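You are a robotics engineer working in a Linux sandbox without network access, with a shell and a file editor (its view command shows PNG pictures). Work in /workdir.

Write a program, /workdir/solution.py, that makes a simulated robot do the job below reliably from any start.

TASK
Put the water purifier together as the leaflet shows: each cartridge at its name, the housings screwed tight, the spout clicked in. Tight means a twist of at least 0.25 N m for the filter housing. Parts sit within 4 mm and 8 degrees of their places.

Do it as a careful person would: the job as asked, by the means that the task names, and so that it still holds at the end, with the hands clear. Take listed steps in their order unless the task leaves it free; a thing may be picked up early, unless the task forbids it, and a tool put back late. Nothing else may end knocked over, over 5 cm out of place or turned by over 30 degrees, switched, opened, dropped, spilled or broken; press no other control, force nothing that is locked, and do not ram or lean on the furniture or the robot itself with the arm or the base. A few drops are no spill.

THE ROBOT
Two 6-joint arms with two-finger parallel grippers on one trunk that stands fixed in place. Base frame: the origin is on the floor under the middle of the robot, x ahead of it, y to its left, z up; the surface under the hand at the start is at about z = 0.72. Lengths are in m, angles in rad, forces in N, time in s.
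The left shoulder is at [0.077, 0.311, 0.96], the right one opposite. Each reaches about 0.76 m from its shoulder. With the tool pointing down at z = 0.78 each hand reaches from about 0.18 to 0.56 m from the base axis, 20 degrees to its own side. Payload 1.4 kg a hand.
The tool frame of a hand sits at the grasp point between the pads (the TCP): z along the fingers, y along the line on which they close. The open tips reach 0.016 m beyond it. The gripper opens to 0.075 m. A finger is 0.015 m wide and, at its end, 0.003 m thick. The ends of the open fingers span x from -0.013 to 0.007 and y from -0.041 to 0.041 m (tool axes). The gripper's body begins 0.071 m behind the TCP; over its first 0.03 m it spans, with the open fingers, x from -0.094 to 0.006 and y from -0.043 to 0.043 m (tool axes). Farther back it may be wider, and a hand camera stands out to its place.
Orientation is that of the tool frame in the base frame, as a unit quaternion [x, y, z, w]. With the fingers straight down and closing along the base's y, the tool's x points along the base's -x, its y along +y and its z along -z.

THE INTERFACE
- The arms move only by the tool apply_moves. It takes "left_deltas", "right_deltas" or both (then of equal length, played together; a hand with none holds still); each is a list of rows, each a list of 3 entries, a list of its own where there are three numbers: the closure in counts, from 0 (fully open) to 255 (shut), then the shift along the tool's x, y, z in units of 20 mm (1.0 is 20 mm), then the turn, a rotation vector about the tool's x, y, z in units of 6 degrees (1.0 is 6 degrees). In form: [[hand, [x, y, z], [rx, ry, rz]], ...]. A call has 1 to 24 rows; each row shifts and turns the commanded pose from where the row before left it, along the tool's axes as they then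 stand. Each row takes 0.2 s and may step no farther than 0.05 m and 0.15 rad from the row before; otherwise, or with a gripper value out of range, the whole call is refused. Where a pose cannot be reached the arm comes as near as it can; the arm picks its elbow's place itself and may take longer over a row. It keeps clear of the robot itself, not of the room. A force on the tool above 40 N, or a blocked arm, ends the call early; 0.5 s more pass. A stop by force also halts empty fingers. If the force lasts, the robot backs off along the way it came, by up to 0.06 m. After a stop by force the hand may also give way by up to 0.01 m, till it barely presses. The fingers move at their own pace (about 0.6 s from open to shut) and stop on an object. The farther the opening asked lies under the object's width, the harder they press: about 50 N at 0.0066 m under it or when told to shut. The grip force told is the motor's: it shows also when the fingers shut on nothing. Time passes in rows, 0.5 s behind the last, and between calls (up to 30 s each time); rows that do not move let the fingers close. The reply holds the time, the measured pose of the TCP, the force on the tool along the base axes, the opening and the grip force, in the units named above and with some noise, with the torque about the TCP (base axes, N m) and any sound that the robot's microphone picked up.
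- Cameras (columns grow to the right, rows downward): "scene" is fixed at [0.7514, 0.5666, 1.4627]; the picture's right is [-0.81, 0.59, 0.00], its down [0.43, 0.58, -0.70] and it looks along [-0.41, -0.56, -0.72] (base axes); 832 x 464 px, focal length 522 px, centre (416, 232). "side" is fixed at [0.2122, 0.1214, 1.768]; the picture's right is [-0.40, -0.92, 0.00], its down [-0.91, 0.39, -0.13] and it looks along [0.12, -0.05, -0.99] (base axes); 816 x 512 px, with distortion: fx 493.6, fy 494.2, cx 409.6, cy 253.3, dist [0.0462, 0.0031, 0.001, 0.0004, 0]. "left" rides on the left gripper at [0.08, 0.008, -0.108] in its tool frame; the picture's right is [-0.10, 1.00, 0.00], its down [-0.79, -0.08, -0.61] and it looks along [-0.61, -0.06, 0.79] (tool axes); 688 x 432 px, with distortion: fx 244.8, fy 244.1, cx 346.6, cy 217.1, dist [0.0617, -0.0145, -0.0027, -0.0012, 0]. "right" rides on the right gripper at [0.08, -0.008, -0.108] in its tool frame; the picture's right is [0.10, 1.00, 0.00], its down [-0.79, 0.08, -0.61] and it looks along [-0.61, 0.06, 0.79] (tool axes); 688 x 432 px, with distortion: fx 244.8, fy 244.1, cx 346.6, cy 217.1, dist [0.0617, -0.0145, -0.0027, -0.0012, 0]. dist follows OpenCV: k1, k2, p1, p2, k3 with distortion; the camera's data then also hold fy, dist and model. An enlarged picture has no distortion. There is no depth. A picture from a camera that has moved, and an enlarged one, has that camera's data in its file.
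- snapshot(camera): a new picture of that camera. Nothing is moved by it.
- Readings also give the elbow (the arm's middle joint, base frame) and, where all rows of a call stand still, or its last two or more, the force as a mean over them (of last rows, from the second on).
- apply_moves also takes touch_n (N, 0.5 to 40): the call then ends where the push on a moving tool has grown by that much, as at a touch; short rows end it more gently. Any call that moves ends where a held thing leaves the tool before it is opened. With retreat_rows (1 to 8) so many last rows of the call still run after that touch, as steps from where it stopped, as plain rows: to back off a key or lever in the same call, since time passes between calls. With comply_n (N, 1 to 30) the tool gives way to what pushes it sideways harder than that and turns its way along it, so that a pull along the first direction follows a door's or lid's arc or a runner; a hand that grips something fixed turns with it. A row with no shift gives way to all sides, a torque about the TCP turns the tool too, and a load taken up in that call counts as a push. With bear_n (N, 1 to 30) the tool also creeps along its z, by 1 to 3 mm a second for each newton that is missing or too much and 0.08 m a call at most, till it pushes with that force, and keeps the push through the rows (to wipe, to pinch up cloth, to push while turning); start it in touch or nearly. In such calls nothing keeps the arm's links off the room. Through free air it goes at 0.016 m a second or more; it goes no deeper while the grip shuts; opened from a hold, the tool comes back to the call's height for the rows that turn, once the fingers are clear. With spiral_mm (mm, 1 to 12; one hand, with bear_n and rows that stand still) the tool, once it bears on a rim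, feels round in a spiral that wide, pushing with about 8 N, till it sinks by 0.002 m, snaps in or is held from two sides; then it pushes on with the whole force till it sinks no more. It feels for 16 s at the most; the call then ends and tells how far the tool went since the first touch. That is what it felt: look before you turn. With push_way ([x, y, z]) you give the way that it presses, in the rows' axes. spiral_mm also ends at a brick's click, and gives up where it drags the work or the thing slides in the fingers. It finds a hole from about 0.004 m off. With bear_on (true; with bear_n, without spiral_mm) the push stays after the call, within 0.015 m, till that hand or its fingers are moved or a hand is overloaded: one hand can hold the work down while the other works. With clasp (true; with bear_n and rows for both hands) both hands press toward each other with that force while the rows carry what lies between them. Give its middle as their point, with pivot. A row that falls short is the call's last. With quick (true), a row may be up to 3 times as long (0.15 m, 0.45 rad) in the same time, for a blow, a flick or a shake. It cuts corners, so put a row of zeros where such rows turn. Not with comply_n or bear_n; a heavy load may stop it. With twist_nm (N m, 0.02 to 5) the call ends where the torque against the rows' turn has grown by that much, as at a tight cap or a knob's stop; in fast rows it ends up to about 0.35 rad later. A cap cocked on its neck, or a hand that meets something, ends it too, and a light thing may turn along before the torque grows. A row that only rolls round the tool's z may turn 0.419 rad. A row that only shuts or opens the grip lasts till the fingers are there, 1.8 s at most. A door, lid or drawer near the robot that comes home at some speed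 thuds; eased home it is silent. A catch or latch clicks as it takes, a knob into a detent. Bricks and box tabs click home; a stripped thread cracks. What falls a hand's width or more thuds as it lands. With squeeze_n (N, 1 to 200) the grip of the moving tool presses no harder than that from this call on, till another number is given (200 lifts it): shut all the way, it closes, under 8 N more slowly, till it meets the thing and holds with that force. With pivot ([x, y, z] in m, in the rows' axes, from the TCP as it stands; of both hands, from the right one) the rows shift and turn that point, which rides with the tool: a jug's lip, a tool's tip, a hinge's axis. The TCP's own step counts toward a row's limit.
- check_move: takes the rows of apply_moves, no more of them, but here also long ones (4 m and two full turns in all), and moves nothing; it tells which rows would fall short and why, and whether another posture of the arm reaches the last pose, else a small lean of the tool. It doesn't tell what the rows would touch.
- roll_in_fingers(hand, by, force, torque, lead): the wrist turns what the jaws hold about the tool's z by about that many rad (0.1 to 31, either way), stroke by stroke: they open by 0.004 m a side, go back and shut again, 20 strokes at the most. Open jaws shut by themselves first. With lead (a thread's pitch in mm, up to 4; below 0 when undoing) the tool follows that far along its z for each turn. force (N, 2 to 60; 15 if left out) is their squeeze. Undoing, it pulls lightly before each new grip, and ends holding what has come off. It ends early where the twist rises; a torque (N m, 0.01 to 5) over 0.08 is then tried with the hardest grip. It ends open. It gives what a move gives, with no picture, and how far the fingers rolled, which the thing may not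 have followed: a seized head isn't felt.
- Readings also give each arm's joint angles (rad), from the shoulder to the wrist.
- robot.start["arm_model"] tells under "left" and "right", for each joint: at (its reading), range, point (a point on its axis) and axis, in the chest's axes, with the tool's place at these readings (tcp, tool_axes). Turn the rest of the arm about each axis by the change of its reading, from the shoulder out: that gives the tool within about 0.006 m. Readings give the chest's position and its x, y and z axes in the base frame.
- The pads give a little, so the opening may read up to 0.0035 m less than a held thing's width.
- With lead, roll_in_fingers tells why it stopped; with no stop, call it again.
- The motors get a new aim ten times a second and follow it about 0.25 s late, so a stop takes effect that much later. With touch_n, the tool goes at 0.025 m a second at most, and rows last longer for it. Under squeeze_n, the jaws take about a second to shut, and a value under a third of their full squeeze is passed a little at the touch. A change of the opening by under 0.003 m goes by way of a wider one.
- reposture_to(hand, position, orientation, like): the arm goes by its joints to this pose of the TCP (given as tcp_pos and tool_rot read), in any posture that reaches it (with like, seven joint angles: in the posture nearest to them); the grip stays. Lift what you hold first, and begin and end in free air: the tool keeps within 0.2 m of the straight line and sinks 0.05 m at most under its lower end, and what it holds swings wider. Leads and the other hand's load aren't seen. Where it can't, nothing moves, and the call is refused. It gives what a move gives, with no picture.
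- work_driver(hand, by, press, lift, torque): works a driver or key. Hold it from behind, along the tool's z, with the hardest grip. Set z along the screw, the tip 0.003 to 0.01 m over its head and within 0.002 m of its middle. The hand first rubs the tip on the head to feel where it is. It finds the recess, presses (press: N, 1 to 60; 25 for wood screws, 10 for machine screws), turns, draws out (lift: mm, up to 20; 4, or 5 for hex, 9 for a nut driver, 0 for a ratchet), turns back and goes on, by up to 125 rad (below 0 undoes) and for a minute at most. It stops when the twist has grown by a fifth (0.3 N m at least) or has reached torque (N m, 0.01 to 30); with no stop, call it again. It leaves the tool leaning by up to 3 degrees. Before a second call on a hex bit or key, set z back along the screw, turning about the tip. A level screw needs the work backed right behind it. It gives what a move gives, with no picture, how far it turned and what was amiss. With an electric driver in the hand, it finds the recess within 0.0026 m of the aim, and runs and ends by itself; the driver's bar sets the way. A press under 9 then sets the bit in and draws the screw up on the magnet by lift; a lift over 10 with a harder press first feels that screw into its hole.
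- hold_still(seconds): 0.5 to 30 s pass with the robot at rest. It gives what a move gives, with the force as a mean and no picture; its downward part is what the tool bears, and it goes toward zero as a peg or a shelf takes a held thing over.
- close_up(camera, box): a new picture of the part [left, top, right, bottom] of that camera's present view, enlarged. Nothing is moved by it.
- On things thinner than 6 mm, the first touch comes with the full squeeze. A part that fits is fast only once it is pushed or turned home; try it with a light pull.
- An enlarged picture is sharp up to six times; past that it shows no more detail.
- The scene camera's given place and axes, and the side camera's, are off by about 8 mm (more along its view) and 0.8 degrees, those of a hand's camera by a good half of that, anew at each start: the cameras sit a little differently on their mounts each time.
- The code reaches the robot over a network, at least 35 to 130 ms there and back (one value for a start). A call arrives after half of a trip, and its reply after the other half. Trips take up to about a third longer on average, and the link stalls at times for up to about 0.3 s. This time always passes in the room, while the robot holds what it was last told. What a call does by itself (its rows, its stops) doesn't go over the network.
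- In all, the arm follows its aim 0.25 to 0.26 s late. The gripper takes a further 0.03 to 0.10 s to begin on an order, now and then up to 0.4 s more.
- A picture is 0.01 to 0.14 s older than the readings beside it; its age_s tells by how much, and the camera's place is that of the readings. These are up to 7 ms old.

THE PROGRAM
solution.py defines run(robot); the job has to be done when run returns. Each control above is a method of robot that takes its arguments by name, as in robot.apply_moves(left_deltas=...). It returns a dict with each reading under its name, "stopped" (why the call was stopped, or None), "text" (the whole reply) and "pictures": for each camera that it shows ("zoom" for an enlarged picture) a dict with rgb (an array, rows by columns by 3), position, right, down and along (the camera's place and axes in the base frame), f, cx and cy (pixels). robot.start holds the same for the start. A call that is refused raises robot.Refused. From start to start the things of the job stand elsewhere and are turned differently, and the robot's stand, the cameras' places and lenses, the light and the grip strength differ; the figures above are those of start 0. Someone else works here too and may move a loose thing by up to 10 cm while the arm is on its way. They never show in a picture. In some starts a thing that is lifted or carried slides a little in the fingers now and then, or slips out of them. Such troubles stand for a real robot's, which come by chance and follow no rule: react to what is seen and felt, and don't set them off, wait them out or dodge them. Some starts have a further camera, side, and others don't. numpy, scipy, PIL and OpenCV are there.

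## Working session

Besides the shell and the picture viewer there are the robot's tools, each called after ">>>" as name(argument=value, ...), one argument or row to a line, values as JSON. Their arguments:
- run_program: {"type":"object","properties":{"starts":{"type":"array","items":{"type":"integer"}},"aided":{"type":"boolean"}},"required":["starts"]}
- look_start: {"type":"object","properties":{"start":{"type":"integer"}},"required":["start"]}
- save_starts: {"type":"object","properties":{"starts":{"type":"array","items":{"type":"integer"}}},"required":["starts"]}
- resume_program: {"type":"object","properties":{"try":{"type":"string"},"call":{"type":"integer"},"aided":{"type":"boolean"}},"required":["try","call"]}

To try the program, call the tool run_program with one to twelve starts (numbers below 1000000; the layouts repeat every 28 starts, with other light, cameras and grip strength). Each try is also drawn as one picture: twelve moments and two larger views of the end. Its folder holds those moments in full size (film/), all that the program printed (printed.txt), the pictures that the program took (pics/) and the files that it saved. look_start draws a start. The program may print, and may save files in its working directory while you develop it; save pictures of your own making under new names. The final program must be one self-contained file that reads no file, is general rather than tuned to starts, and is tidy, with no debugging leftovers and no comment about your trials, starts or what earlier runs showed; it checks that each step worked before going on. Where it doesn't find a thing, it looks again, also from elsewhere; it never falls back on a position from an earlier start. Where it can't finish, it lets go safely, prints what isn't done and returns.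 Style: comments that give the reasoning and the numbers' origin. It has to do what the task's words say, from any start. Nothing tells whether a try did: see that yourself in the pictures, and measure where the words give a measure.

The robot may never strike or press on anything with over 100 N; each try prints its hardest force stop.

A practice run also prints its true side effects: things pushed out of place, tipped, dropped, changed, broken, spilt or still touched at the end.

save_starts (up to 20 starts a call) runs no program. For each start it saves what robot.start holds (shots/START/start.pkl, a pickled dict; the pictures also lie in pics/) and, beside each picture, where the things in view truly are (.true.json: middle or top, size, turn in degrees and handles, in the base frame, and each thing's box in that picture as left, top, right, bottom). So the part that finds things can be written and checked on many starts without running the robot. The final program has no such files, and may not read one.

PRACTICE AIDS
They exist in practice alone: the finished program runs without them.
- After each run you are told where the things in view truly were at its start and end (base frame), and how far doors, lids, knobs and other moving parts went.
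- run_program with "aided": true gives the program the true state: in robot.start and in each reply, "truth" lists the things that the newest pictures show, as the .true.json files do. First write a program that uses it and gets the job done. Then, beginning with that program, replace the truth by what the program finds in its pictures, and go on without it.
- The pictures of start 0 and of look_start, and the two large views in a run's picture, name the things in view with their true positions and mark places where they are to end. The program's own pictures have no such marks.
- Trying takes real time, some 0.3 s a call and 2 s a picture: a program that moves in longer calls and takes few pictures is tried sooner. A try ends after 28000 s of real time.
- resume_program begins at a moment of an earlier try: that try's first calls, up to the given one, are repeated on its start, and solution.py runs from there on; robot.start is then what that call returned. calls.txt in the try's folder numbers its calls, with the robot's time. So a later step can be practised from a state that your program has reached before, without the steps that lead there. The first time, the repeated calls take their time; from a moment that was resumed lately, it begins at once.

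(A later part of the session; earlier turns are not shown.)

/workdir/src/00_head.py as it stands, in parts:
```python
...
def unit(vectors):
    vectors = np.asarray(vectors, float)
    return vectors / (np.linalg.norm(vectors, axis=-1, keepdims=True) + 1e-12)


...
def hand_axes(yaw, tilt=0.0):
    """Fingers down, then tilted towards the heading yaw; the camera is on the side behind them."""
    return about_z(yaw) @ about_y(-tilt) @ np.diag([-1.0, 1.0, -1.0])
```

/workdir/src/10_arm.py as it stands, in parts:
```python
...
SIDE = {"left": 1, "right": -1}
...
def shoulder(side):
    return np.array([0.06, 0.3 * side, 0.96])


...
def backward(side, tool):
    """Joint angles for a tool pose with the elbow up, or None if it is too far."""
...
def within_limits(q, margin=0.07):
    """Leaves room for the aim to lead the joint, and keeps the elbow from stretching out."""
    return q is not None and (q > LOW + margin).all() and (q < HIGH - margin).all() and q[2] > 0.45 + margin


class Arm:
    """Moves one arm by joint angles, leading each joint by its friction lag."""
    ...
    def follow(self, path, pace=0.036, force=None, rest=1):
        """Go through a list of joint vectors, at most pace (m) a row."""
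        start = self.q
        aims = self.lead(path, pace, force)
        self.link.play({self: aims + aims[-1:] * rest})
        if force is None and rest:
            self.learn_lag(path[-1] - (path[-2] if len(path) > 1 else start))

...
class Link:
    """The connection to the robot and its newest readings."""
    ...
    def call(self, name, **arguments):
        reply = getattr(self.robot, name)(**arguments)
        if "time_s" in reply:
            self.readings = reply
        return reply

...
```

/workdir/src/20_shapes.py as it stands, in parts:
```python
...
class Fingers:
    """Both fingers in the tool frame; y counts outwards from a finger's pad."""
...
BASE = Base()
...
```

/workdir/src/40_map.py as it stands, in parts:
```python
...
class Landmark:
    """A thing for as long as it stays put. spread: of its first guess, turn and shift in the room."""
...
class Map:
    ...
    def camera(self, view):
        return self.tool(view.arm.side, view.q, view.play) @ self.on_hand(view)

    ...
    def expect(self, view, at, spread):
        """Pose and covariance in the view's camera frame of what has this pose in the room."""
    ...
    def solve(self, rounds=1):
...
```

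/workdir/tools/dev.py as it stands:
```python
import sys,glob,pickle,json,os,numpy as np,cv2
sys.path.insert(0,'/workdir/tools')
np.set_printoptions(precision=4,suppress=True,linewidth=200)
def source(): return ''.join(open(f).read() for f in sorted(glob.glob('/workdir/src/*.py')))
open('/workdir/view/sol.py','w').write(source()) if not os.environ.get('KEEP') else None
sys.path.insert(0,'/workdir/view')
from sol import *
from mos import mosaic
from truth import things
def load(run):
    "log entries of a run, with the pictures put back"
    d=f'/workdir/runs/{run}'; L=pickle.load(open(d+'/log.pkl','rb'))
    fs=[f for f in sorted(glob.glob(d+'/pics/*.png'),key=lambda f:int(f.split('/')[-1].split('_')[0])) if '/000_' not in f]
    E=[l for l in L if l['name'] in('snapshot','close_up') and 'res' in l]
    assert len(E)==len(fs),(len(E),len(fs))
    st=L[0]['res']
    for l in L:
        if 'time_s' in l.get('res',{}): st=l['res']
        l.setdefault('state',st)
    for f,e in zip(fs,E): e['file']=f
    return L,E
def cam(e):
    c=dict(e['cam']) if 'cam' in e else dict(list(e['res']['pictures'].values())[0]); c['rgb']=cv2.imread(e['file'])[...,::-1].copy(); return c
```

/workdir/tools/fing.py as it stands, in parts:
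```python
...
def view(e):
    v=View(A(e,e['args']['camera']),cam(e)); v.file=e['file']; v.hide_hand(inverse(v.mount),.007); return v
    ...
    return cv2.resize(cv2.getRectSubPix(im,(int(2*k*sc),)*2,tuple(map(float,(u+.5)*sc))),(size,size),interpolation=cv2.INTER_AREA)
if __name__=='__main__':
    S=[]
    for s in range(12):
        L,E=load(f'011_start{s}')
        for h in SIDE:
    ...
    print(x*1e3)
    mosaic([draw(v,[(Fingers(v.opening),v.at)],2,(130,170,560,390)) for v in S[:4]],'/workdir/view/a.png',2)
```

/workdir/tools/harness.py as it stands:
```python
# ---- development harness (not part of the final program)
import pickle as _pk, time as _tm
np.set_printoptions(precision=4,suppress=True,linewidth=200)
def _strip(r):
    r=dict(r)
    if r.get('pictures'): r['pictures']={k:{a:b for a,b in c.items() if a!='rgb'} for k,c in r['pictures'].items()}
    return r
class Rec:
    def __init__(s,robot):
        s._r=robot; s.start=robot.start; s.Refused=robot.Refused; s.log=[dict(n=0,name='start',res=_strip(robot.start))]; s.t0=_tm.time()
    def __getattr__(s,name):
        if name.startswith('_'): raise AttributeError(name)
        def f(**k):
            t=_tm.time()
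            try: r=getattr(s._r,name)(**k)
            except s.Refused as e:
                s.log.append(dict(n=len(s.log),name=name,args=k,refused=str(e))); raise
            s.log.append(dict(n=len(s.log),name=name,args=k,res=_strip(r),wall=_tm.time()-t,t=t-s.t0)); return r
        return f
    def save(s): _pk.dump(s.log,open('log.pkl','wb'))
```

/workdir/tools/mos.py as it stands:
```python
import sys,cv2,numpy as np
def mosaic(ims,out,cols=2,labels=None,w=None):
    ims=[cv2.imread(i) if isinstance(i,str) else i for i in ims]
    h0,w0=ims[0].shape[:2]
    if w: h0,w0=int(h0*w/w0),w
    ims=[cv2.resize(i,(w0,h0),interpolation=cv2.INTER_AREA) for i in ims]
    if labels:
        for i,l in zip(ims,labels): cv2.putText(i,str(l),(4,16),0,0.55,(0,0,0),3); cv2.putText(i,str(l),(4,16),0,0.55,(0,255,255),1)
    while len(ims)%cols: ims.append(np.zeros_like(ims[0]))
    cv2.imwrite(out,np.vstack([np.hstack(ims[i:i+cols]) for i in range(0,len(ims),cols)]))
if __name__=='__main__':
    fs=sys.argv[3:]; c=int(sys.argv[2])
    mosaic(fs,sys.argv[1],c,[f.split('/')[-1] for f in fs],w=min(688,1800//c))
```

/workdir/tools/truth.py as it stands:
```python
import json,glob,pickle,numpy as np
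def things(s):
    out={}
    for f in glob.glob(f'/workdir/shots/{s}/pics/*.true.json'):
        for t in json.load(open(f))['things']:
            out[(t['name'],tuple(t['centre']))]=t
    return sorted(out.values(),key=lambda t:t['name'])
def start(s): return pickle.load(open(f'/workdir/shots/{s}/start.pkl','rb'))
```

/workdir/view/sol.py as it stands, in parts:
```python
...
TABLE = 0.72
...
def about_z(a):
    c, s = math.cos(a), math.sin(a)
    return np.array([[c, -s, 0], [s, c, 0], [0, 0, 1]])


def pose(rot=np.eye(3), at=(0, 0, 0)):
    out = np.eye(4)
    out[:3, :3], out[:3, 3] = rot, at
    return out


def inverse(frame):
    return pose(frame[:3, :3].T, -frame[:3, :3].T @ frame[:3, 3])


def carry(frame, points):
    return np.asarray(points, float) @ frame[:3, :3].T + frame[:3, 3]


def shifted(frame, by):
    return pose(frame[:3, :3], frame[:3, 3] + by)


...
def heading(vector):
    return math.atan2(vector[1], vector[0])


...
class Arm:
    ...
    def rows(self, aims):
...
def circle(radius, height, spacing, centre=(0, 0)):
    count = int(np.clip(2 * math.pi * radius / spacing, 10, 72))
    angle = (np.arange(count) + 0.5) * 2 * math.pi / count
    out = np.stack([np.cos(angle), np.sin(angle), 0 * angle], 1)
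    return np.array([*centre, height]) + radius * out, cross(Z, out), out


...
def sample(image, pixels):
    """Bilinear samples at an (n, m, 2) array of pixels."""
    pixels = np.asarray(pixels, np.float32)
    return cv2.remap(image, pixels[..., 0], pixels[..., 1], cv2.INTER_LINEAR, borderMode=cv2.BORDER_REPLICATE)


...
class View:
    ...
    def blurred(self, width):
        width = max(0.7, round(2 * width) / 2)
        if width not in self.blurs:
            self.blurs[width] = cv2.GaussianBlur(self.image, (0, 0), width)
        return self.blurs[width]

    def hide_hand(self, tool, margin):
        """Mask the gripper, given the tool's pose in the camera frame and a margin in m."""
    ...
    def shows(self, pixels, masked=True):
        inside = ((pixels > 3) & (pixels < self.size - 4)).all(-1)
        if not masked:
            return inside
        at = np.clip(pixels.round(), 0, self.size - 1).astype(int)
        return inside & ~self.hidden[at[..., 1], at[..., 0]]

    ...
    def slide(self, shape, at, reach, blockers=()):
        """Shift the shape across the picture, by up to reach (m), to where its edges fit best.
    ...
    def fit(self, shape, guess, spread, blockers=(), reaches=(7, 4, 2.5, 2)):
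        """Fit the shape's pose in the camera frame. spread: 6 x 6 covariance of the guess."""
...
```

```bash
cd /workdir; python3 - <<'E'
import re
s=open('src/20_shapes.py').read()
s=re.sub(r"    outer = np.array.*\n    inner = .*\n    end = .*\n","""    outer = np.array([[0.006, 0.002, 0.0145], [0.006, 0.007, -0.0123], [0.0061, 0.0224, -0.0488]])
    inner = np.array([[-0.0023, -0.0002, 0.0156], [-0.0122, -0.0004, 0.0069], [-0.0428, 0.0013, -0.0287]])
    end = np.array([[0.005, 0.0003, 0.0154], [0.005, 0.0013, 0.0154]])
""",s)
open('src/20_shapes.py','w').write(s)
E
cat > src/50_find.py <<'E'
# ---------------------------------------------------------------- finding things

def upright(x, y, z, yaw=0.0):
    return pose(about_z(yaw), [x, y, z])


def spread_of(turns, shifts):
    return np.diag(np.concatenate([np.ones(3) * turns, np.ones(3) * shifts]) ** 2)


class Grid:
    """The part of the table that the arms can reach, as a raster with x down the rows."""

    def __init__(self, pitch):
        self.pitch = pitch
        self.x, self.y = np.meshgrid(np.arange(0.1, 0.8, pitch), np.arange(-0.72, 0.72, pitch), indexing="ij")

    def warp(self, view, camera, image, height):
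        """The picture as it would lie on a level plane, and where that plane is in view."""
        points = carry(inverse(camera), np.stack([self.x, self.y, np.full_like(self.x, height)], -1))
        pixels = view.pixels(points)
        return sample(image, pixels), view.shows(pixels) & (points[..., 2] > 0.05)

    def box(self, half_length, half_width, yaw, reach):
        ticks = np.arange(-math.ceil(reach / self.pitch), math.ceil(reach / self.pitch) + 1) * self.pitch
        x, y = np.meshgrid(ticks, ticks, indexing="ij")
        along, across = x * math.cos(yaw) + y * math.sin(yaw), y * math.cos(yaw) - x * math.sin(yaw)
        return ((abs(along) <= half_length) & (abs(across) <= half_width)).astype(np.float32)

    def peaks(self, scores, count, apart):
        """Best (score, layer, x, y) of a stack of score maps."""
        best, layer = scores.max(0), scores.argmax(0)
        for _ in range(count):
            at = np.unravel_index(best.argmax(), best.shape)
            yield float(best[at]), layer[at], self.x[at], self.y[at]
            best[np.hypot(self.x - self.x[at], self.y - self.y[at]) < apart] = -9


def wood_colour(view, camera):
    """The table top fills most of the middle of the work space."""
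    grid = Grid(0.012)
    colours, seen = grid.warp(view, camera, view.image, TABLE)
    seen &= (abs(grid.x - 0.4) < 0.2) & (abs(grid.y) < 0.5)
    colours = colours[seen] if seen.sum() > 50 else view.image[~view.hidden]
    # Boards, shadows and parts are darker than the wood; of the rest the base is the bluer part.
    colours = colours[colours[:, 0] >= np.percentile(colours[:, 0], 45)]
    tint = colours[:, 2] - colours[:, 0]
    return np.median(colours[tint <= np.percentile(tint, 60)], 0)


def search_base(view, camera):
    """Find the base with the camera's pose known only to some degrees: a white oblong on wood,
    confirmed by the edges of its necks and labels. Returns a sighting or None."""
    grid = Grid(0.008)
    colours, seen = grid.warp(view, camera, view.blurred(2) - wood_colour(view, camera).astype(np.float32),
                              TABLE + BASE.top)
    white = np.minimum((colours[..., 2] - colours[..., 0] - 0.1) / 0.08, (colours[..., 1] + 0.3) / 0.15)
    white = (np.clip(white, -1, 1) * seen).astype(np.float32)
    yaws, scores = np.arange(0, math.pi, math.pi / 18), []
    for yaw in yaws:
        inside = grid.box(0.135, 0.05, yaw, 0.19)
        around = grid.box(0.175, 0.09, yaw, 0.19) - grid.box(0.15, 0.065, yaw, 0.19)
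        kernel = inside / inside.sum() - around / around.sum()
        scores.append(cv2.filter2D(white, -1, kernel, borderType=cv2.BORDER_CONSTANT))
    back = inverse(camera)
    for score, layer, x, y in grid.peaks(np.array(scores), 3, 0.06):
        if score < 0.5:
            break
        tried = []
        for twist, scale in itertools.product(np.add.outer([0, math.pi], [-0.11, 0, 0.11]).ravel(), (0.94, 1, 1.06)):
            at = back @ upright(x, y, TABLE, yaws[layer] + twist)
            tried.append(view.slide(BASE, shifted(at, at[:3, 3] * (scale - 1)), 0.035))
        fits = [view.fit(BASE, at, spread_of(0.08, 0.03), reaches=(12, 9, 7, 5, 4, 2.5, 2))
                for at, _ in sorted(tried, key=lambda one: -one[1])[:3]]
        fits = [fit for fit in fits if fit and fit.support > 0.6 and fit.count > 90]
        if fits:
            return max(fits, key=lambda fit: fit.count)
    return None


E
cat > tools/t_base.py <<'E'
from fing import *
import time
def calibrate(V,log=print):
    M=Map()
    for side in (1,-1):
        own=[v for v in V if v.arm.side==side]; v=own[0]; import copy; m=copy.copy(v); m.image=np.mean([u.image for u in own],0); m.blurs={}
        F=Fingers(v.opening); s=m.fit(F,m.slide(F,inverse(v.mount),.012)[0],spread_of(.005,.008)); M.fingers[side]=(m,s)
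        for u in own: u.hide_hand(s.pose,.0015)
    mark=None; o=[]
    for v in V:
        s=search_base(v,M.camera(v)); o.append(s and (s.count,round(s.support,2)))
        if s:
            if mark is None:
                T=M.camera(v)@s.pose; mark=Landmark(upright(T[0,3],T[1,3],TABLE,heading(T[:3,0])),spread_of([.0005,.0005,1],[1,1,.0002]))
            M.add(v,mark,s)
    M.solve(3)
    for i,v in enumerate(V):
        if not v.sightings:
            at,sp=M.expect(v,mark.pose,mark.spread); s=v.fit(BASE,v.slide(BASE,at,.012)[0],sp*4)
            if s and s.support>.6 and s.count>40: M.add(v,mark,s); o[i]=('+',s.count)
    M.solve(1); log(o)
    return M,mark
if __name__=='__main__':
  for s in map(int,sys.argv[1:]):
    L,E=load(f'011_start{s}'); V=[view(e) for e in E]; t=time.time()
    M,mark=calibrate(V,lambda o:print(s,str(o).replace('np.float64','').replace(' ','')))
    b=[t for t in things(s) if 'base' in t['name']][0]
    print('   err',(mark.pose[:2,3]-b['centre'][:2])*1e3,round(np.degrees(heading(mark.pose[:3,0]))-b['yaw'],1),'misfit',np.round([v.misfits[0] for v in M.views],1),'t',round(time.time()-t,1))
E
export OMP_NUM_THREADS=1; time python3 tools/t_base.py 0 1 2 3 4 5 6 7 8 9 10 11
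```

```text
0 [None,(217,(0.99)),('+',131),(217,(0.99)),('+',52),(140,(0.95)),(170,(0.98)),(197,(0.98)),('+',103),None]
   err [-17.6846  -5.306 ] -0.9 misfit [1.4 1.6 1.4 0.7 0.9 0.4 0.6 1.3] t 7.3
1 [None,('+',159),('+',68),(251,(1.0)),('+',69),(216,(1.0)),(144,(0.94)),(208,(0.99)),None,('+',63)]
   err [ 1.8323 -0.4076] 0.4 misfit [2.  1.4 0.8 1.5 1.8 0.9 0.7 1.6] t 8.3
2 [None,(170,(1.0)),(161,(0.91)),(192,(0.95)),(112,(0.92)),(95,(0.9)),(190,(0.93)),(159,(0.9)),(213,(1.0)),None]
   err [-6.8301 -0.5534] 0.4 misfit [0.9 0.7 1.1 0.9 0.7 0.9 1.3 1.1] t 5.3
3 [None,(233,(0.99)),('+',154),(155,(1.0)),(102,(0.9)),(115,(0.9)),(186,(0.98)),(103,(0.9)),(277,(1.0)),None]
   err [-8.2437 -1.4177] 0.6 misfit [1.1 1.3 1.  0.9 0.9 0.9 1.  0.8] t 5.7
4 [None,(242,(0.99)),(101,(0.62)),(181,(0.95)),None,(202,(0.97)),(117,(0.89)),(117,(0.91)),None,(128,(0.96))]
   err [-48.8328  61.8135] 6.8 misfit [0.9 9.2 1.3 1.  3.9 1.9 1.6] t 6.4
5 [None,(165,(1.0)),('+',184),(162,(0.95)),(111,(0.97)),('+',62),(241,(0.99)),(157,(0.89)),(268,(1.0)),None]
   err [-6.8684 -2.1443] -0.6 misfit [0.7 0.8 0.4 0.9 1.3 1.6 1.  1. ] t 5.9
6 [None,(241,(1.0)),(112,(0.69)),(170,(0.95)),None,('+',84),(192,(0.99)),(142,(0.92)),(249,(0.98)),None]
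   err [ 17.2593 -45.9158] -3.2 misfit [ 1.2 60.9  1.3  7.2  1.1 22.   0.8] t 7.1
7 [None,(262,(0.98)),(151,(0.93)),(202,(0.94)),('+',43),(136,(0.61)),(174,(0.97)),(170,(0.89)),('+',204),None]
   err [-13.8911  -9.3219] -2.2 misfit [ 21.    0.8   1.4 221.6   1.   14.5   0.7   1.5] t 6.7
8 [(131,(0.7)),(131,(1.0)),(178,(0.97)),(132,(0.92)),(171,(1.0)),None,(223,(0.97)),(133,(0.87)),(267,(1.0)),None]
   err [-15.5569  15.748 ] 0.3 misfit [156.4   1.1  77.4   1.7   4.    5.9   0.6   6.2] t 5.1
9 [None,(278,(0.98)),(129,(0.87)),('+',84),('+',79),(158,(0.98)),(147,(0.91)),('+',70),('+',191),(116,(0.93))]
   err [-8.243  -7.2585] -0.2 misfit [1.2 0.5 0.7 1.  1.1 1.4 1.4 0.9 1.4] t 6.5
10 [None,(102,(0.96)),(192,(0.98)),(123,(0.88)),(159,(0.97)),None,(246,(0.99)),(117,(0.85)),(259,(0.99)),None]
   err [-5.0403 -9.7364] -1.0 misfit [1.1 0.9 1.3 1.  1.1 1.  1.1] t 6.1
11 [None,(261,(0.98)),('+',123),(202,(0.95)),None,(210,(0.99)),('+',98),(154,(0.89)),('+',97),(155,(0.95))]
   err [-13.256  -6.335] -0.6 misfit [0.7 1.3 1.5 1.8 1.3 0.8 1.  1.7] t 6.6
real	1m20.098s
user	1m19.473s
sys	0m1.160s
```

```bash
cd /workdir; python3 - <<'E'
s=open('src/50_find.py').read()
s=s.replace("fit.support > 0.6 and fit.count > 90","fit.support > 0.82 and fit.count > 90")
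open('src/50_find.py','w').write(s)
E
cat > tools/mkcal.py <<'E'
from t_base import *
for name in sys.argv[1:]:
    L,E=load(name); V=[view(e) for e in E]; M,mark=calibrate(V,lambda o:None); s=int(name.split('start')[1])%28
    b=[t for t in things(s) if 'base' in t['name']][0]
    G=mark.pose@inverse(upright(*b['centre'][:2],TABLE,np.radians(b['yaw'])))
    print(name,np.round([v.misfits[0] for v in M.views],1))
    for v in V: v.blurs={}; v.image=None
    for m,_ in M.fingers.values(): m.blurs={}; m.image=None
    pickle.dump((V,M,mark,G),open(f'/workdir/view/cal_{name}.pkl','wb'))
E
cat >> tools/fing.py <<'E'
def getcal(name):
    V,M,mark,G=pickle.load(open(f'/workdir/view/cal_{name}.pkl','rb'))
    for v in V: v.image=np.log(cv2.imread(v.file)[...,::-1].astype(np.float32)+12)
    return V,M,mark,G
E
export OMP_NUM_THREADS=1; (python3 tools/mkcal.py 011_start{0,1,2,3,4,5} & sleep 2; KEEP=1 python3 tools/mkcal.py 011_start{6,7,8,9,10,11}; wait)
cat > tools/cols.py <<'E'
from fing import *
import collections
C=collections.defaultdict(list); ims=[]
for s in range(12):
    V,M,mark,G=getcal(f'011_start{s}')
    for v in V:
        c=M.camera(v); w=wood_colour(v,c); d=v.blurred(.7)-w
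        for t in things(s):
            n=t['name'][:6]; p=np.array(t['centre'])
            if n in('seal r',): P=circle(.0257,0,.01)[0]+p
            elif n in('end pl','carbon','sedime','minera','filter','purifi'): P=p+np.outer(np.linspace(-.4,.4,5),Z)*t['size'][2]*(t['tilt']<20)
            else: continue
            if 'spout' in t['name']: continue
            u=v.pixels(carry(inverse(c)@G,P)); ok=v.shows(u)
            if ok.any(): C[n]+=list(sample(d,u[ok][None])[0])
        g=Grid(.02); col,ok=g.warp(v,c,d,TABLE); ok&=(abs(g.x-.4)<.2)&(abs(g.y)<.5); C['all']+=list(col[ok])
    if s<12: ims.append(cv2.imread(V[6].file))
im=np.full((900,1800,3),255,np.uint8)
for n,col in [('all',(150,200,230)),('purifi',(255,180,255)),('seal r',(0,0,255)),('end pl',(0,200,200)),('carbon',(0,0,0)),('sedime',(128,128,128)),('minera',(0,160,0)),('filter',(255,80,0))]:
    for d in np.array(C[n]):
        a,b,l=d[2]-d[0],d[1]-(d[0]+d[2])/2,d[1]
        cv2.circle(im,(int(450+a*220),int(450-b*400)),1,col,-1); cv2.circle(im,(int(1350+a*220),int(200-l*300)),1,col,-1)
for k in np.arange(-2,2.1,.5):
    cv2.putText(im,'%.1f'%k,(int(450+k*220),890),0,.4,0); cv2.putText(im,'%.1f'%k,(int(1350+k*220),890),0,.4,0); cv2.putText(im,'%.1f'%k,(0,int(450-k*400)),0,.4,0); cv2.putText(im,'%.1f'%k,(900,int(200-k*300)),0,.4,0)
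cv2.imwrite('/workdir/view/a.png',im); mosaic(ims,'/workdir/view/b.png',4,w=450)
E
python3 tools/cols.py
```

```text
011_start0 [1.4 1.6 1.4 0.7 0.9 0.4 0.6 1.3]
011_start1 [2.  1.4 0.8 1.5 1.8 0.9 0.7 1.6]
011_start2 [0.9 0.7 1.1 0.9 0.7 0.9 1.3 1.1]
011_start3 [1.1 1.3 1.  0.9 0.9 0.9 1.  0.8]
011_start4 [1.  1.3 0.9 0.8 1.8 1.7 0.8 1. ]
011_start5 [0.7 0.8 0.4 0.9 1.3 1.6 1.  1. ]
011_start6 [1.  1.6 1.1 0.9 1.1 1.2 1.2 0.7 0.8]
011_start7 [0.6 0.8 0.8 1.1 1.  1.3 0.7 1.4 0.2]
011_start8 [0.7 1.1 0.8 1.7 0.6 0.6 0.6 1. ]
011_start9 [1.2 0.5 0.7 1.  1.1 1.4 1.4 0.9 1.4]
011_start10 [1.1 0.9 1.3 1.  1.1 1.  1.1]
011_start11 [0.7 1.3 1.5 1.8 1.3 0.8 1.  1.7]
```

View /workdir/view/a.png

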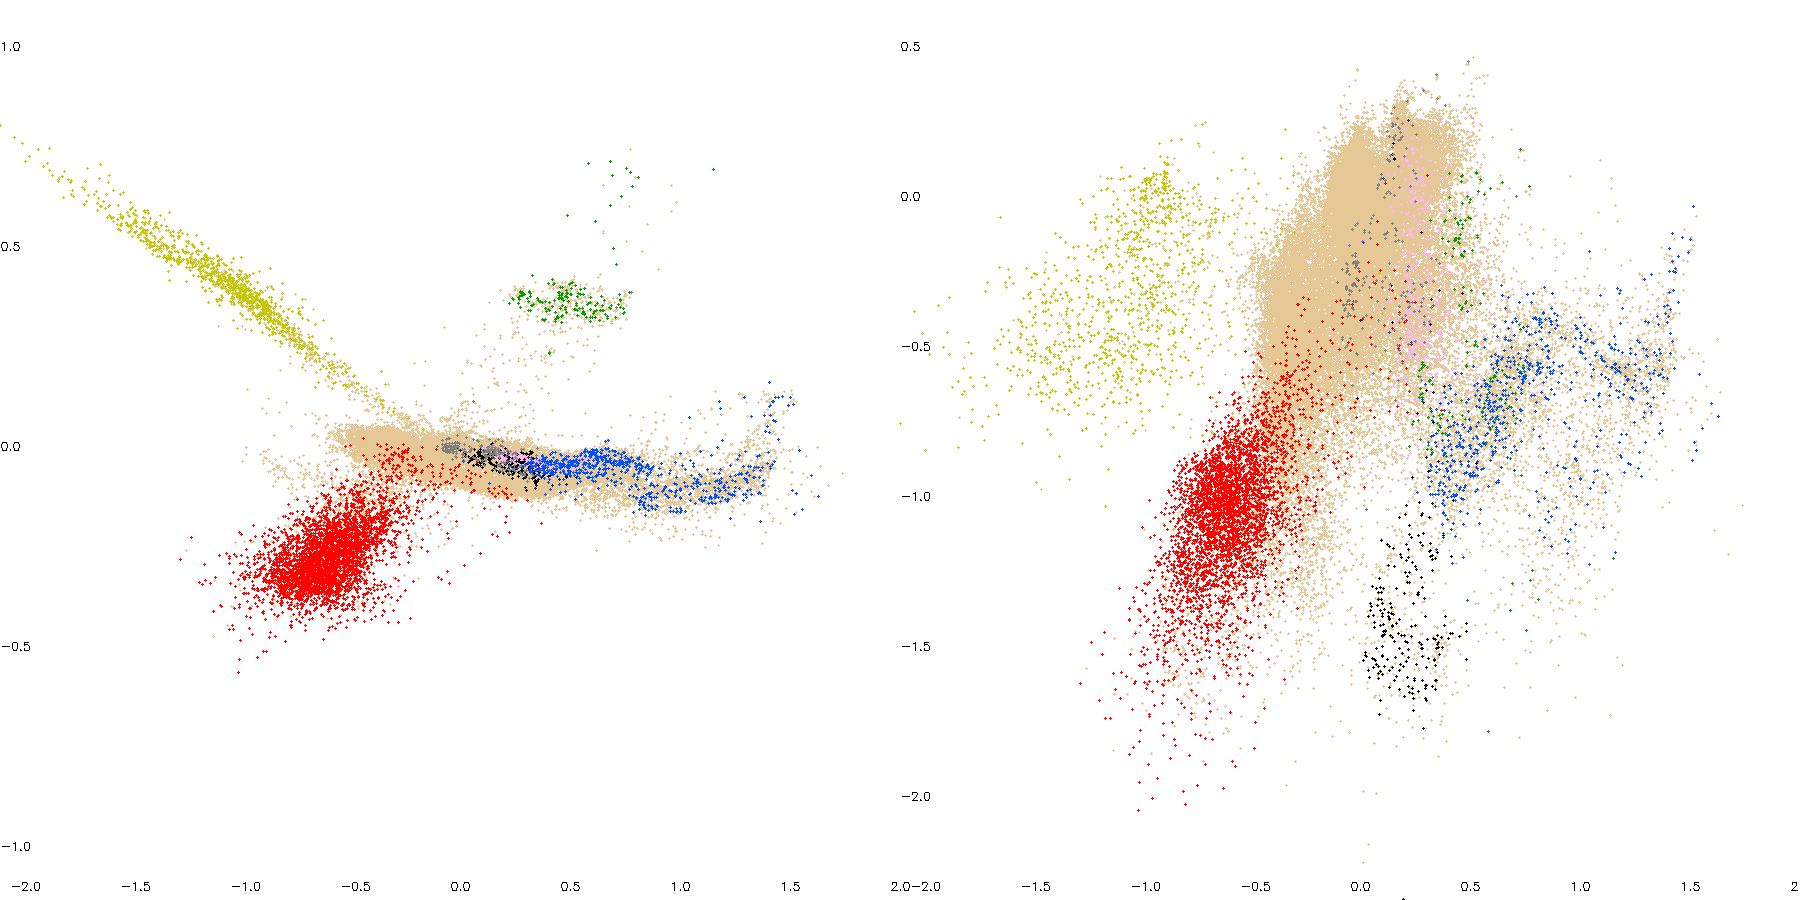

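View /workdir/view/b.png

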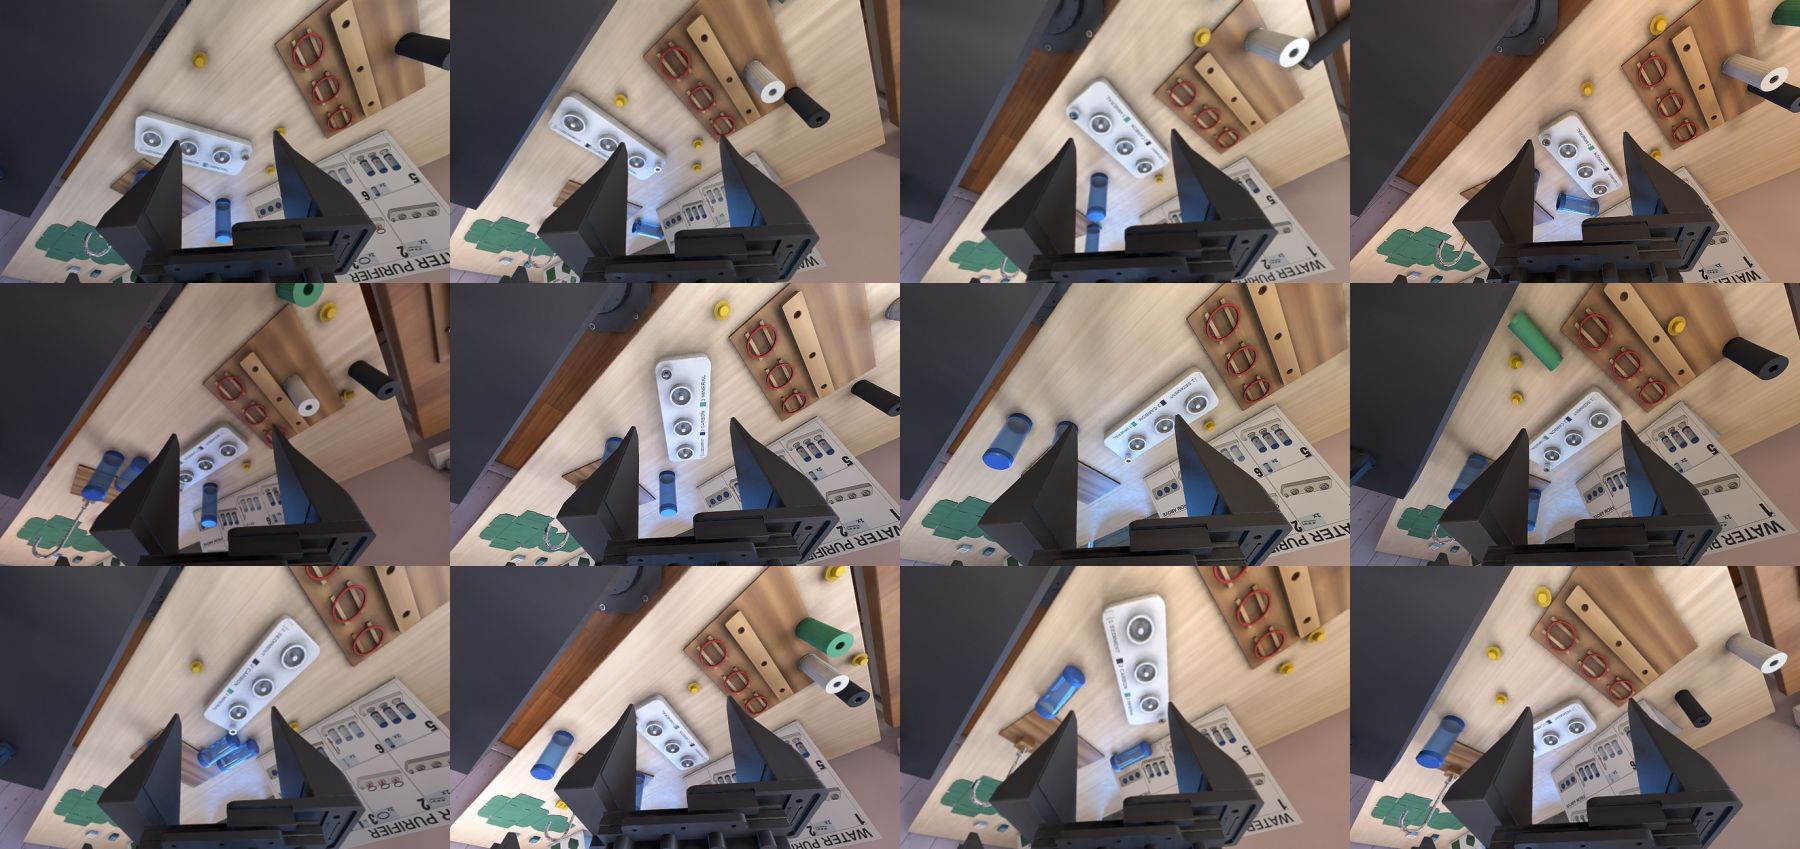

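```bash
cd /workdir; export OMP_NUM_THREADS=1; python3 - <<'E'
import sys; sys.path.insert(0,'tools')
from dev import *
for s in range(12):
    L=pickle.load(open(f'runs/011_start{s}/log.pkl','rb')); D={}
    for l in L:
        for t in l.get('res',{}).get('truth',[]): D[(t['name'],tuple(t['centre']))]=t
    print(s,[(t['centre'],t['size'],t['yaw']) for t in D.values() if 'purifier leaflet' in t['name']],[(t['name'][:6],t['centre'][:2]) for t in D.values() if 'packet' in t['name']][:2])
    pickle.dump(list(D.values()),open(f'view/truth{s}.pkl','wb'))
print(set((t['name'],tuple(t['size'])) for t in D.values()))
E
cat > exp/g5.py <<'E'
def run(robot):
    robot=Rec(robot)
    try:
        link=Link(robot); A={n:Arm(link,n) for n in SIDE}; T=robot.start['truth']
        def get(n,f=lambda t:True): return np.array([t for t in T if n in t['name'] and f(t)][0]['centre'])
        def view(h,c,yaw,tilt,d,w,off=-.30):
            a=A[h]; R=hand_axes(heading(c-shoulder(a.side))+math.radians(yaw),math.radians(tilt))
            p=c-R@unit([off,0,1])*d-R@[.08,0,-.108]; q=backward(a.side,pose(R,p))
            if not within_limits(q): print('no',h,c,yaw,tilt,p); return
            a.follow([q],rest=2); v=unit([off,0,1]); 
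            cm=np.array([[.1*-a.side,.995,0],[-.787,-.077*a.side,-.612],[-.61,-.06*a.side,.79]])@v; u=np.array([346.6,217.1])+245*cm[:2]/cm[2]
            u=np.maximum(u,[w/2,w*.314]); link.call('close_up',camera=h,box=[int(x) for x in(u[0]-w/2,u[1]-w*.314,u[0]+w/2,u[1]+w*.314)]); print(robot.log[-1]['n'],h,p)
        def go(h,p,tilt=10): a=A[h]; a.follow([backward(a.side,pose(hand_axes(heading(np.array(p)-shoulder(a.side)),math.radians(tilt)),p))])
        go('left',[.28,.2,1.0]); go('right',[.27,-.22,1.02])
        pl=get('plug',lambda t:t['tilt']>20); ca=get('mineral')
        view('left',pl,0,0,.2,130); view('left',pl,50,10,.2,130); view('left',pl,-20,25,.22,130)
        view('left',ca,0,0,.24,200); view('left',ca,60,10,.24,200); view('left',ca,20,25,.26,200)
        go('left',[.28,.3,1.0])
        b=get('base'); so=b+about_z(math.radians(-93))@[.121,.032,.025]
        view('right',so,0,0,.22,130); view('right',so,40,25,.25,130); view('right',so,70,5,.22,130)
        go('right',[.27,-.22,1.03]); sp=get('spout')
        go('right',[.2,-.35,1.05],30)
        view('right',sp,0,25,.38,330,-.4); view('right',sp+Z*.03,-50,25,.33,330,-.4); view('right',sp+Z*.03,-85,25,.33,330,-.4); view('right',sp+Z*.03,60,25,.33,330,-.4)
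    finally: robot.save()
E
cat src/00_head.py src/10_arm.py tools/harness.py exp/g5.py > solution.py
```

```text
0 [] [('tea pa', [0.43, -0.59])]
1 [] []
2 [] []
3 [] []
4 [] []
5 [] [('tea pa', [0.48, -0.59])]
6 [] [('tea pa', [0.43, -0.54])]
7 [([0.656, -0.012, 0.853], [0.42, 0.193, 0.265], -84.0)] []
8 [] [('tea pa', [0.43, -0.54])]
9 [] []
10 [([0.694, -0.04, 0.853], [0.42, 0.193, 0.265], -94.0)] [('tea pa', [0.43, -0.54])]
11 [([0.64, -0.083, 0.853], [0.42, 0.193, 0.265], -84.0)] []
{('seal ring', (0.055, 0.055, 0.005)), ('mineral cartridge', (0.035, 0.035, 0.1)), ('end plug', (0.028, 0.028, 0.027)), ('purifier spout', (0.018, 0.069, 0.201)), ('water purifier leaflet', (0.42, 0.193, 0.265)), ('sediment cartridge', (0.035, 0.035, 0.1)), ('purifier base', (0.28, 0.11, 0.05)), ('carbon cartridge', (0.035, 0.035, 0.1)), ('side rail', (0.314, 0.022, 0.012)), ('housing board', (0.18, 0.27, 0.032)), ('cartridge board', (0.21, 0.27, 0.022)), ('filter housing', (0.054, 0.054, 0.132))}
```

>>> run_program(
  starts=[7],
  aided=true,
)

```text
start 7: the program crashed; ended at 13 s after 8 calls; force stops 0; side effects: none; picture: runs/012_start7/film.png
truly, at the start (base frame, m): purifier base middle [0.405, -0.059, 0.745], turned -93.0 degrees; seal ring middle [0.287, 0.155, 0.738], turned -90.0 degrees; sediment cartridge middle [0.344, 0.377, 0.77], turned -95.0 degrees; end plug middle [0.251, -0.056, 0.733], turned -115.0 degrees; seal ring middle [0.375, 0.156, 0.738], turned -90.0 degrees; carbon cartridge middle [0.502, 0.309, 0.778], turned 40.0 degrees; end plug middle [0.208, 0.014, 0.732], turned 129.0 degrees; seal ring middle [0.465, 0.156, 0.738], turned -90.0 degrees; mineral cartridge middle [0.221, 0.074, 0.738], turned 82.0 degrees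; end plug middle [0.383, 0.254, 0.741], turned 70.0 degrees; filter housing middle [0.269, -0.331, 0.794], turned -134.0 degrees; filter housing middle [0.392, -0.302, 0.794], turned 141.0 degrees; filter housing middle [0.5, -0.372, 0.794], turned 89.0 degrees; purifier spout middle [0.297, -0.447, 0.834], turned -84.0 degrees; cartridge board middle [0.375, 0.22, 0.731], turned -90.0 degrees; housing board middle [0.389, -0.387, 0.736], turned -84.0 degrees
truly, at the end (base frame, m): purifier base middle [0.405, -0.059, 0.745], turned -93.0 degrees; seal ring middle [0.287, 0.155, 0.738], turned -90.0 degrees; sediment cartridge middle [0.344, 0.377, 0.77], turned -95.0 degrees; end plug middle [0.251, -0.056, 0.733], turned -115.0 degrees; seal ring middle [0.375, 0.156, 0.738], turned -90.0 degrees; carbon cartridge middle [0.502, 0.309, 0.778], turned 40.0 degrees; end plug middle [0.208, 0.014, 0.732], turned 129.0 degrees; seal ring middle [0.465, 0.156, 0.738], turned -90.0 degrees; mineral cartridge middle [0.221, 0.074, 0.738], turned 82.0 degrees; end plug middle [0.383, 0.254, 0.741], turned 70.0 degrees; filter housing middle [0.269, -0.331, 0.794], turned -134.0 degrees; filter housing middle [0.392, -0.302, 0.794], turned 141.0 degrees; filter housing middle [0.5, -0.372, 0.794], turned 89.0 degrees; purifier spout middle [0.297, -0.447, 0.834], turned -84.0 degrees; cartridge board middle [0.375, 0.22, 0.731], turned -90.0 degrees; housing board middle [0.389, -0.387, 0.736], turned -84.0 degrees
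4 left [ 0.2184 -0.006   0.8156]
6 left [0.2155 0.0123 0.8182]
Traceback (most recent call last):
  File "solution.py", line 384, in run
    view('left',pl,0,0,.2,130); view('left',pl,50,10,.2,130); view('left',pl,-20,25,.22,130)
                                                              ~~~~^^^^^^^^^^^^^^^^^^^^^^^^^^
  File "solution.py", line 378, in view
    a.follow([q],rest=2); v=unit([off,0,1]);
    ~~~~~~~~^^^^^^^^^^^^
  File "solution.py", line 249, in follow
    self.link.play({self: aims + aims[-1:] * rest})
    ~~~~~~~~~~~~~~^^^^^^^^^^^^^^^^^^^^^^^^^^^^^^^^^
  File "solution.py", line 346, in play
    raise Stopped(reply["stopped"] or "a pose was out of reach")
<run_path>.Stopped: a pose was out of reach
```

```bash
cd /workdir; export OMP_NUM_THREADS=1; python3 - <<'E'
import sys; sys.path.insert(0,'tools')
from dev import *
L=pickle.load(open('runs/012_start7/log.pkl','rb'))
for l in L[-2:]:
    print(l['name'],[x for x in l['res']['text'].split('\n') if not x.startswith(('right','chest'))])
for k,v in L[0]['res']['arm_model'].items(): print(k, str(v)[:300])
E
python3 tools/mos.py view/a.png 2 runs/012_start7/pics/*zoom.png runs/012_start7/film/$(ls runs/012_start7/film | tail -1)
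```

```text
apply_moves ['time_s: 12.3', 'left_tcp_pos: [0.2077, 0.0325, 0.8281]', 'left_tool_rot: [0.38, 0.916, -0.081, 0.102]', 'left_wrist_force: [1.7, -4.5, -0.6]', 'left_torque: [0.12, 0.04, 0.08]', 'left_opening: 0.0749', 'left_finger_force: 0.1', 'left_joint angles: [1.026, 0.223, 0.0, 2.204, 0.45, 1.562, 0.243]', 'left_elbow: [0.1028, 0.2307, 1.2175]', "left hand out of reach, approached as far as the arm can: row 6 (row 6: the arm would meet the robot's body; short by 0.002 m and 0.087 rad)", "left joints allow a turn about the tool's z of: [0.0, -1.396]"]
reposture_to ['time_s: 13.1', 'left_tcp_pos: [0.2078, 0.0322, 0.8279]', 'left_tool_rot: [0.383, 0.914, -0.081, 0.104]', 'left_wrist_force: [-0.1, 0.2, 0.7]', 'left_torque: [0.0, -0.02, -0.04]', 'left_opening: 0.0749', 'left_finger_force: 0.1', 'left_joint angles: [1.028, 0.225, 0.0, 2.204, 0.449, 1.562, 0.236]', 'left_elbow: [0.101, 0.2306, 1.2169]']
left {'at': [0.54, 0.26267, 0.0, 1.63293, 1.2247, 1.58668, 0.52971], 'range': [[-2.58309, 3.01942], [-1.53589, 2.05949], [0.0, 0.0], [0.03491, 3.05433], [-1.53589, 1.53589], [0.03491, 3.10669], [-2.05949, 2.05949]], 'point': [[0.06, 0.3, -0.0409], [0.0771, 0.2897, 0.0], [0.0771, 0.2897, 0.0], [0.136, 0.2
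right {'at': [0.47735, 0.15499, 0.0, 1.62316, 1.35315, 1.58074, 0.46356], 'range': [[-2.58309, 3.01942], [-1.53589, 2.05949], [0.0, 0.0], [0.03491, 3.05433], [-1.53589, 1.53589], [0.03491, 3.10669], [-2.05949, 2.05949]], 'point': [[0.06, -0.3, -0.0409], [0.0778, -0.2908, 0.0], [0.0778, -0.2908, 0.0], [0.1
```

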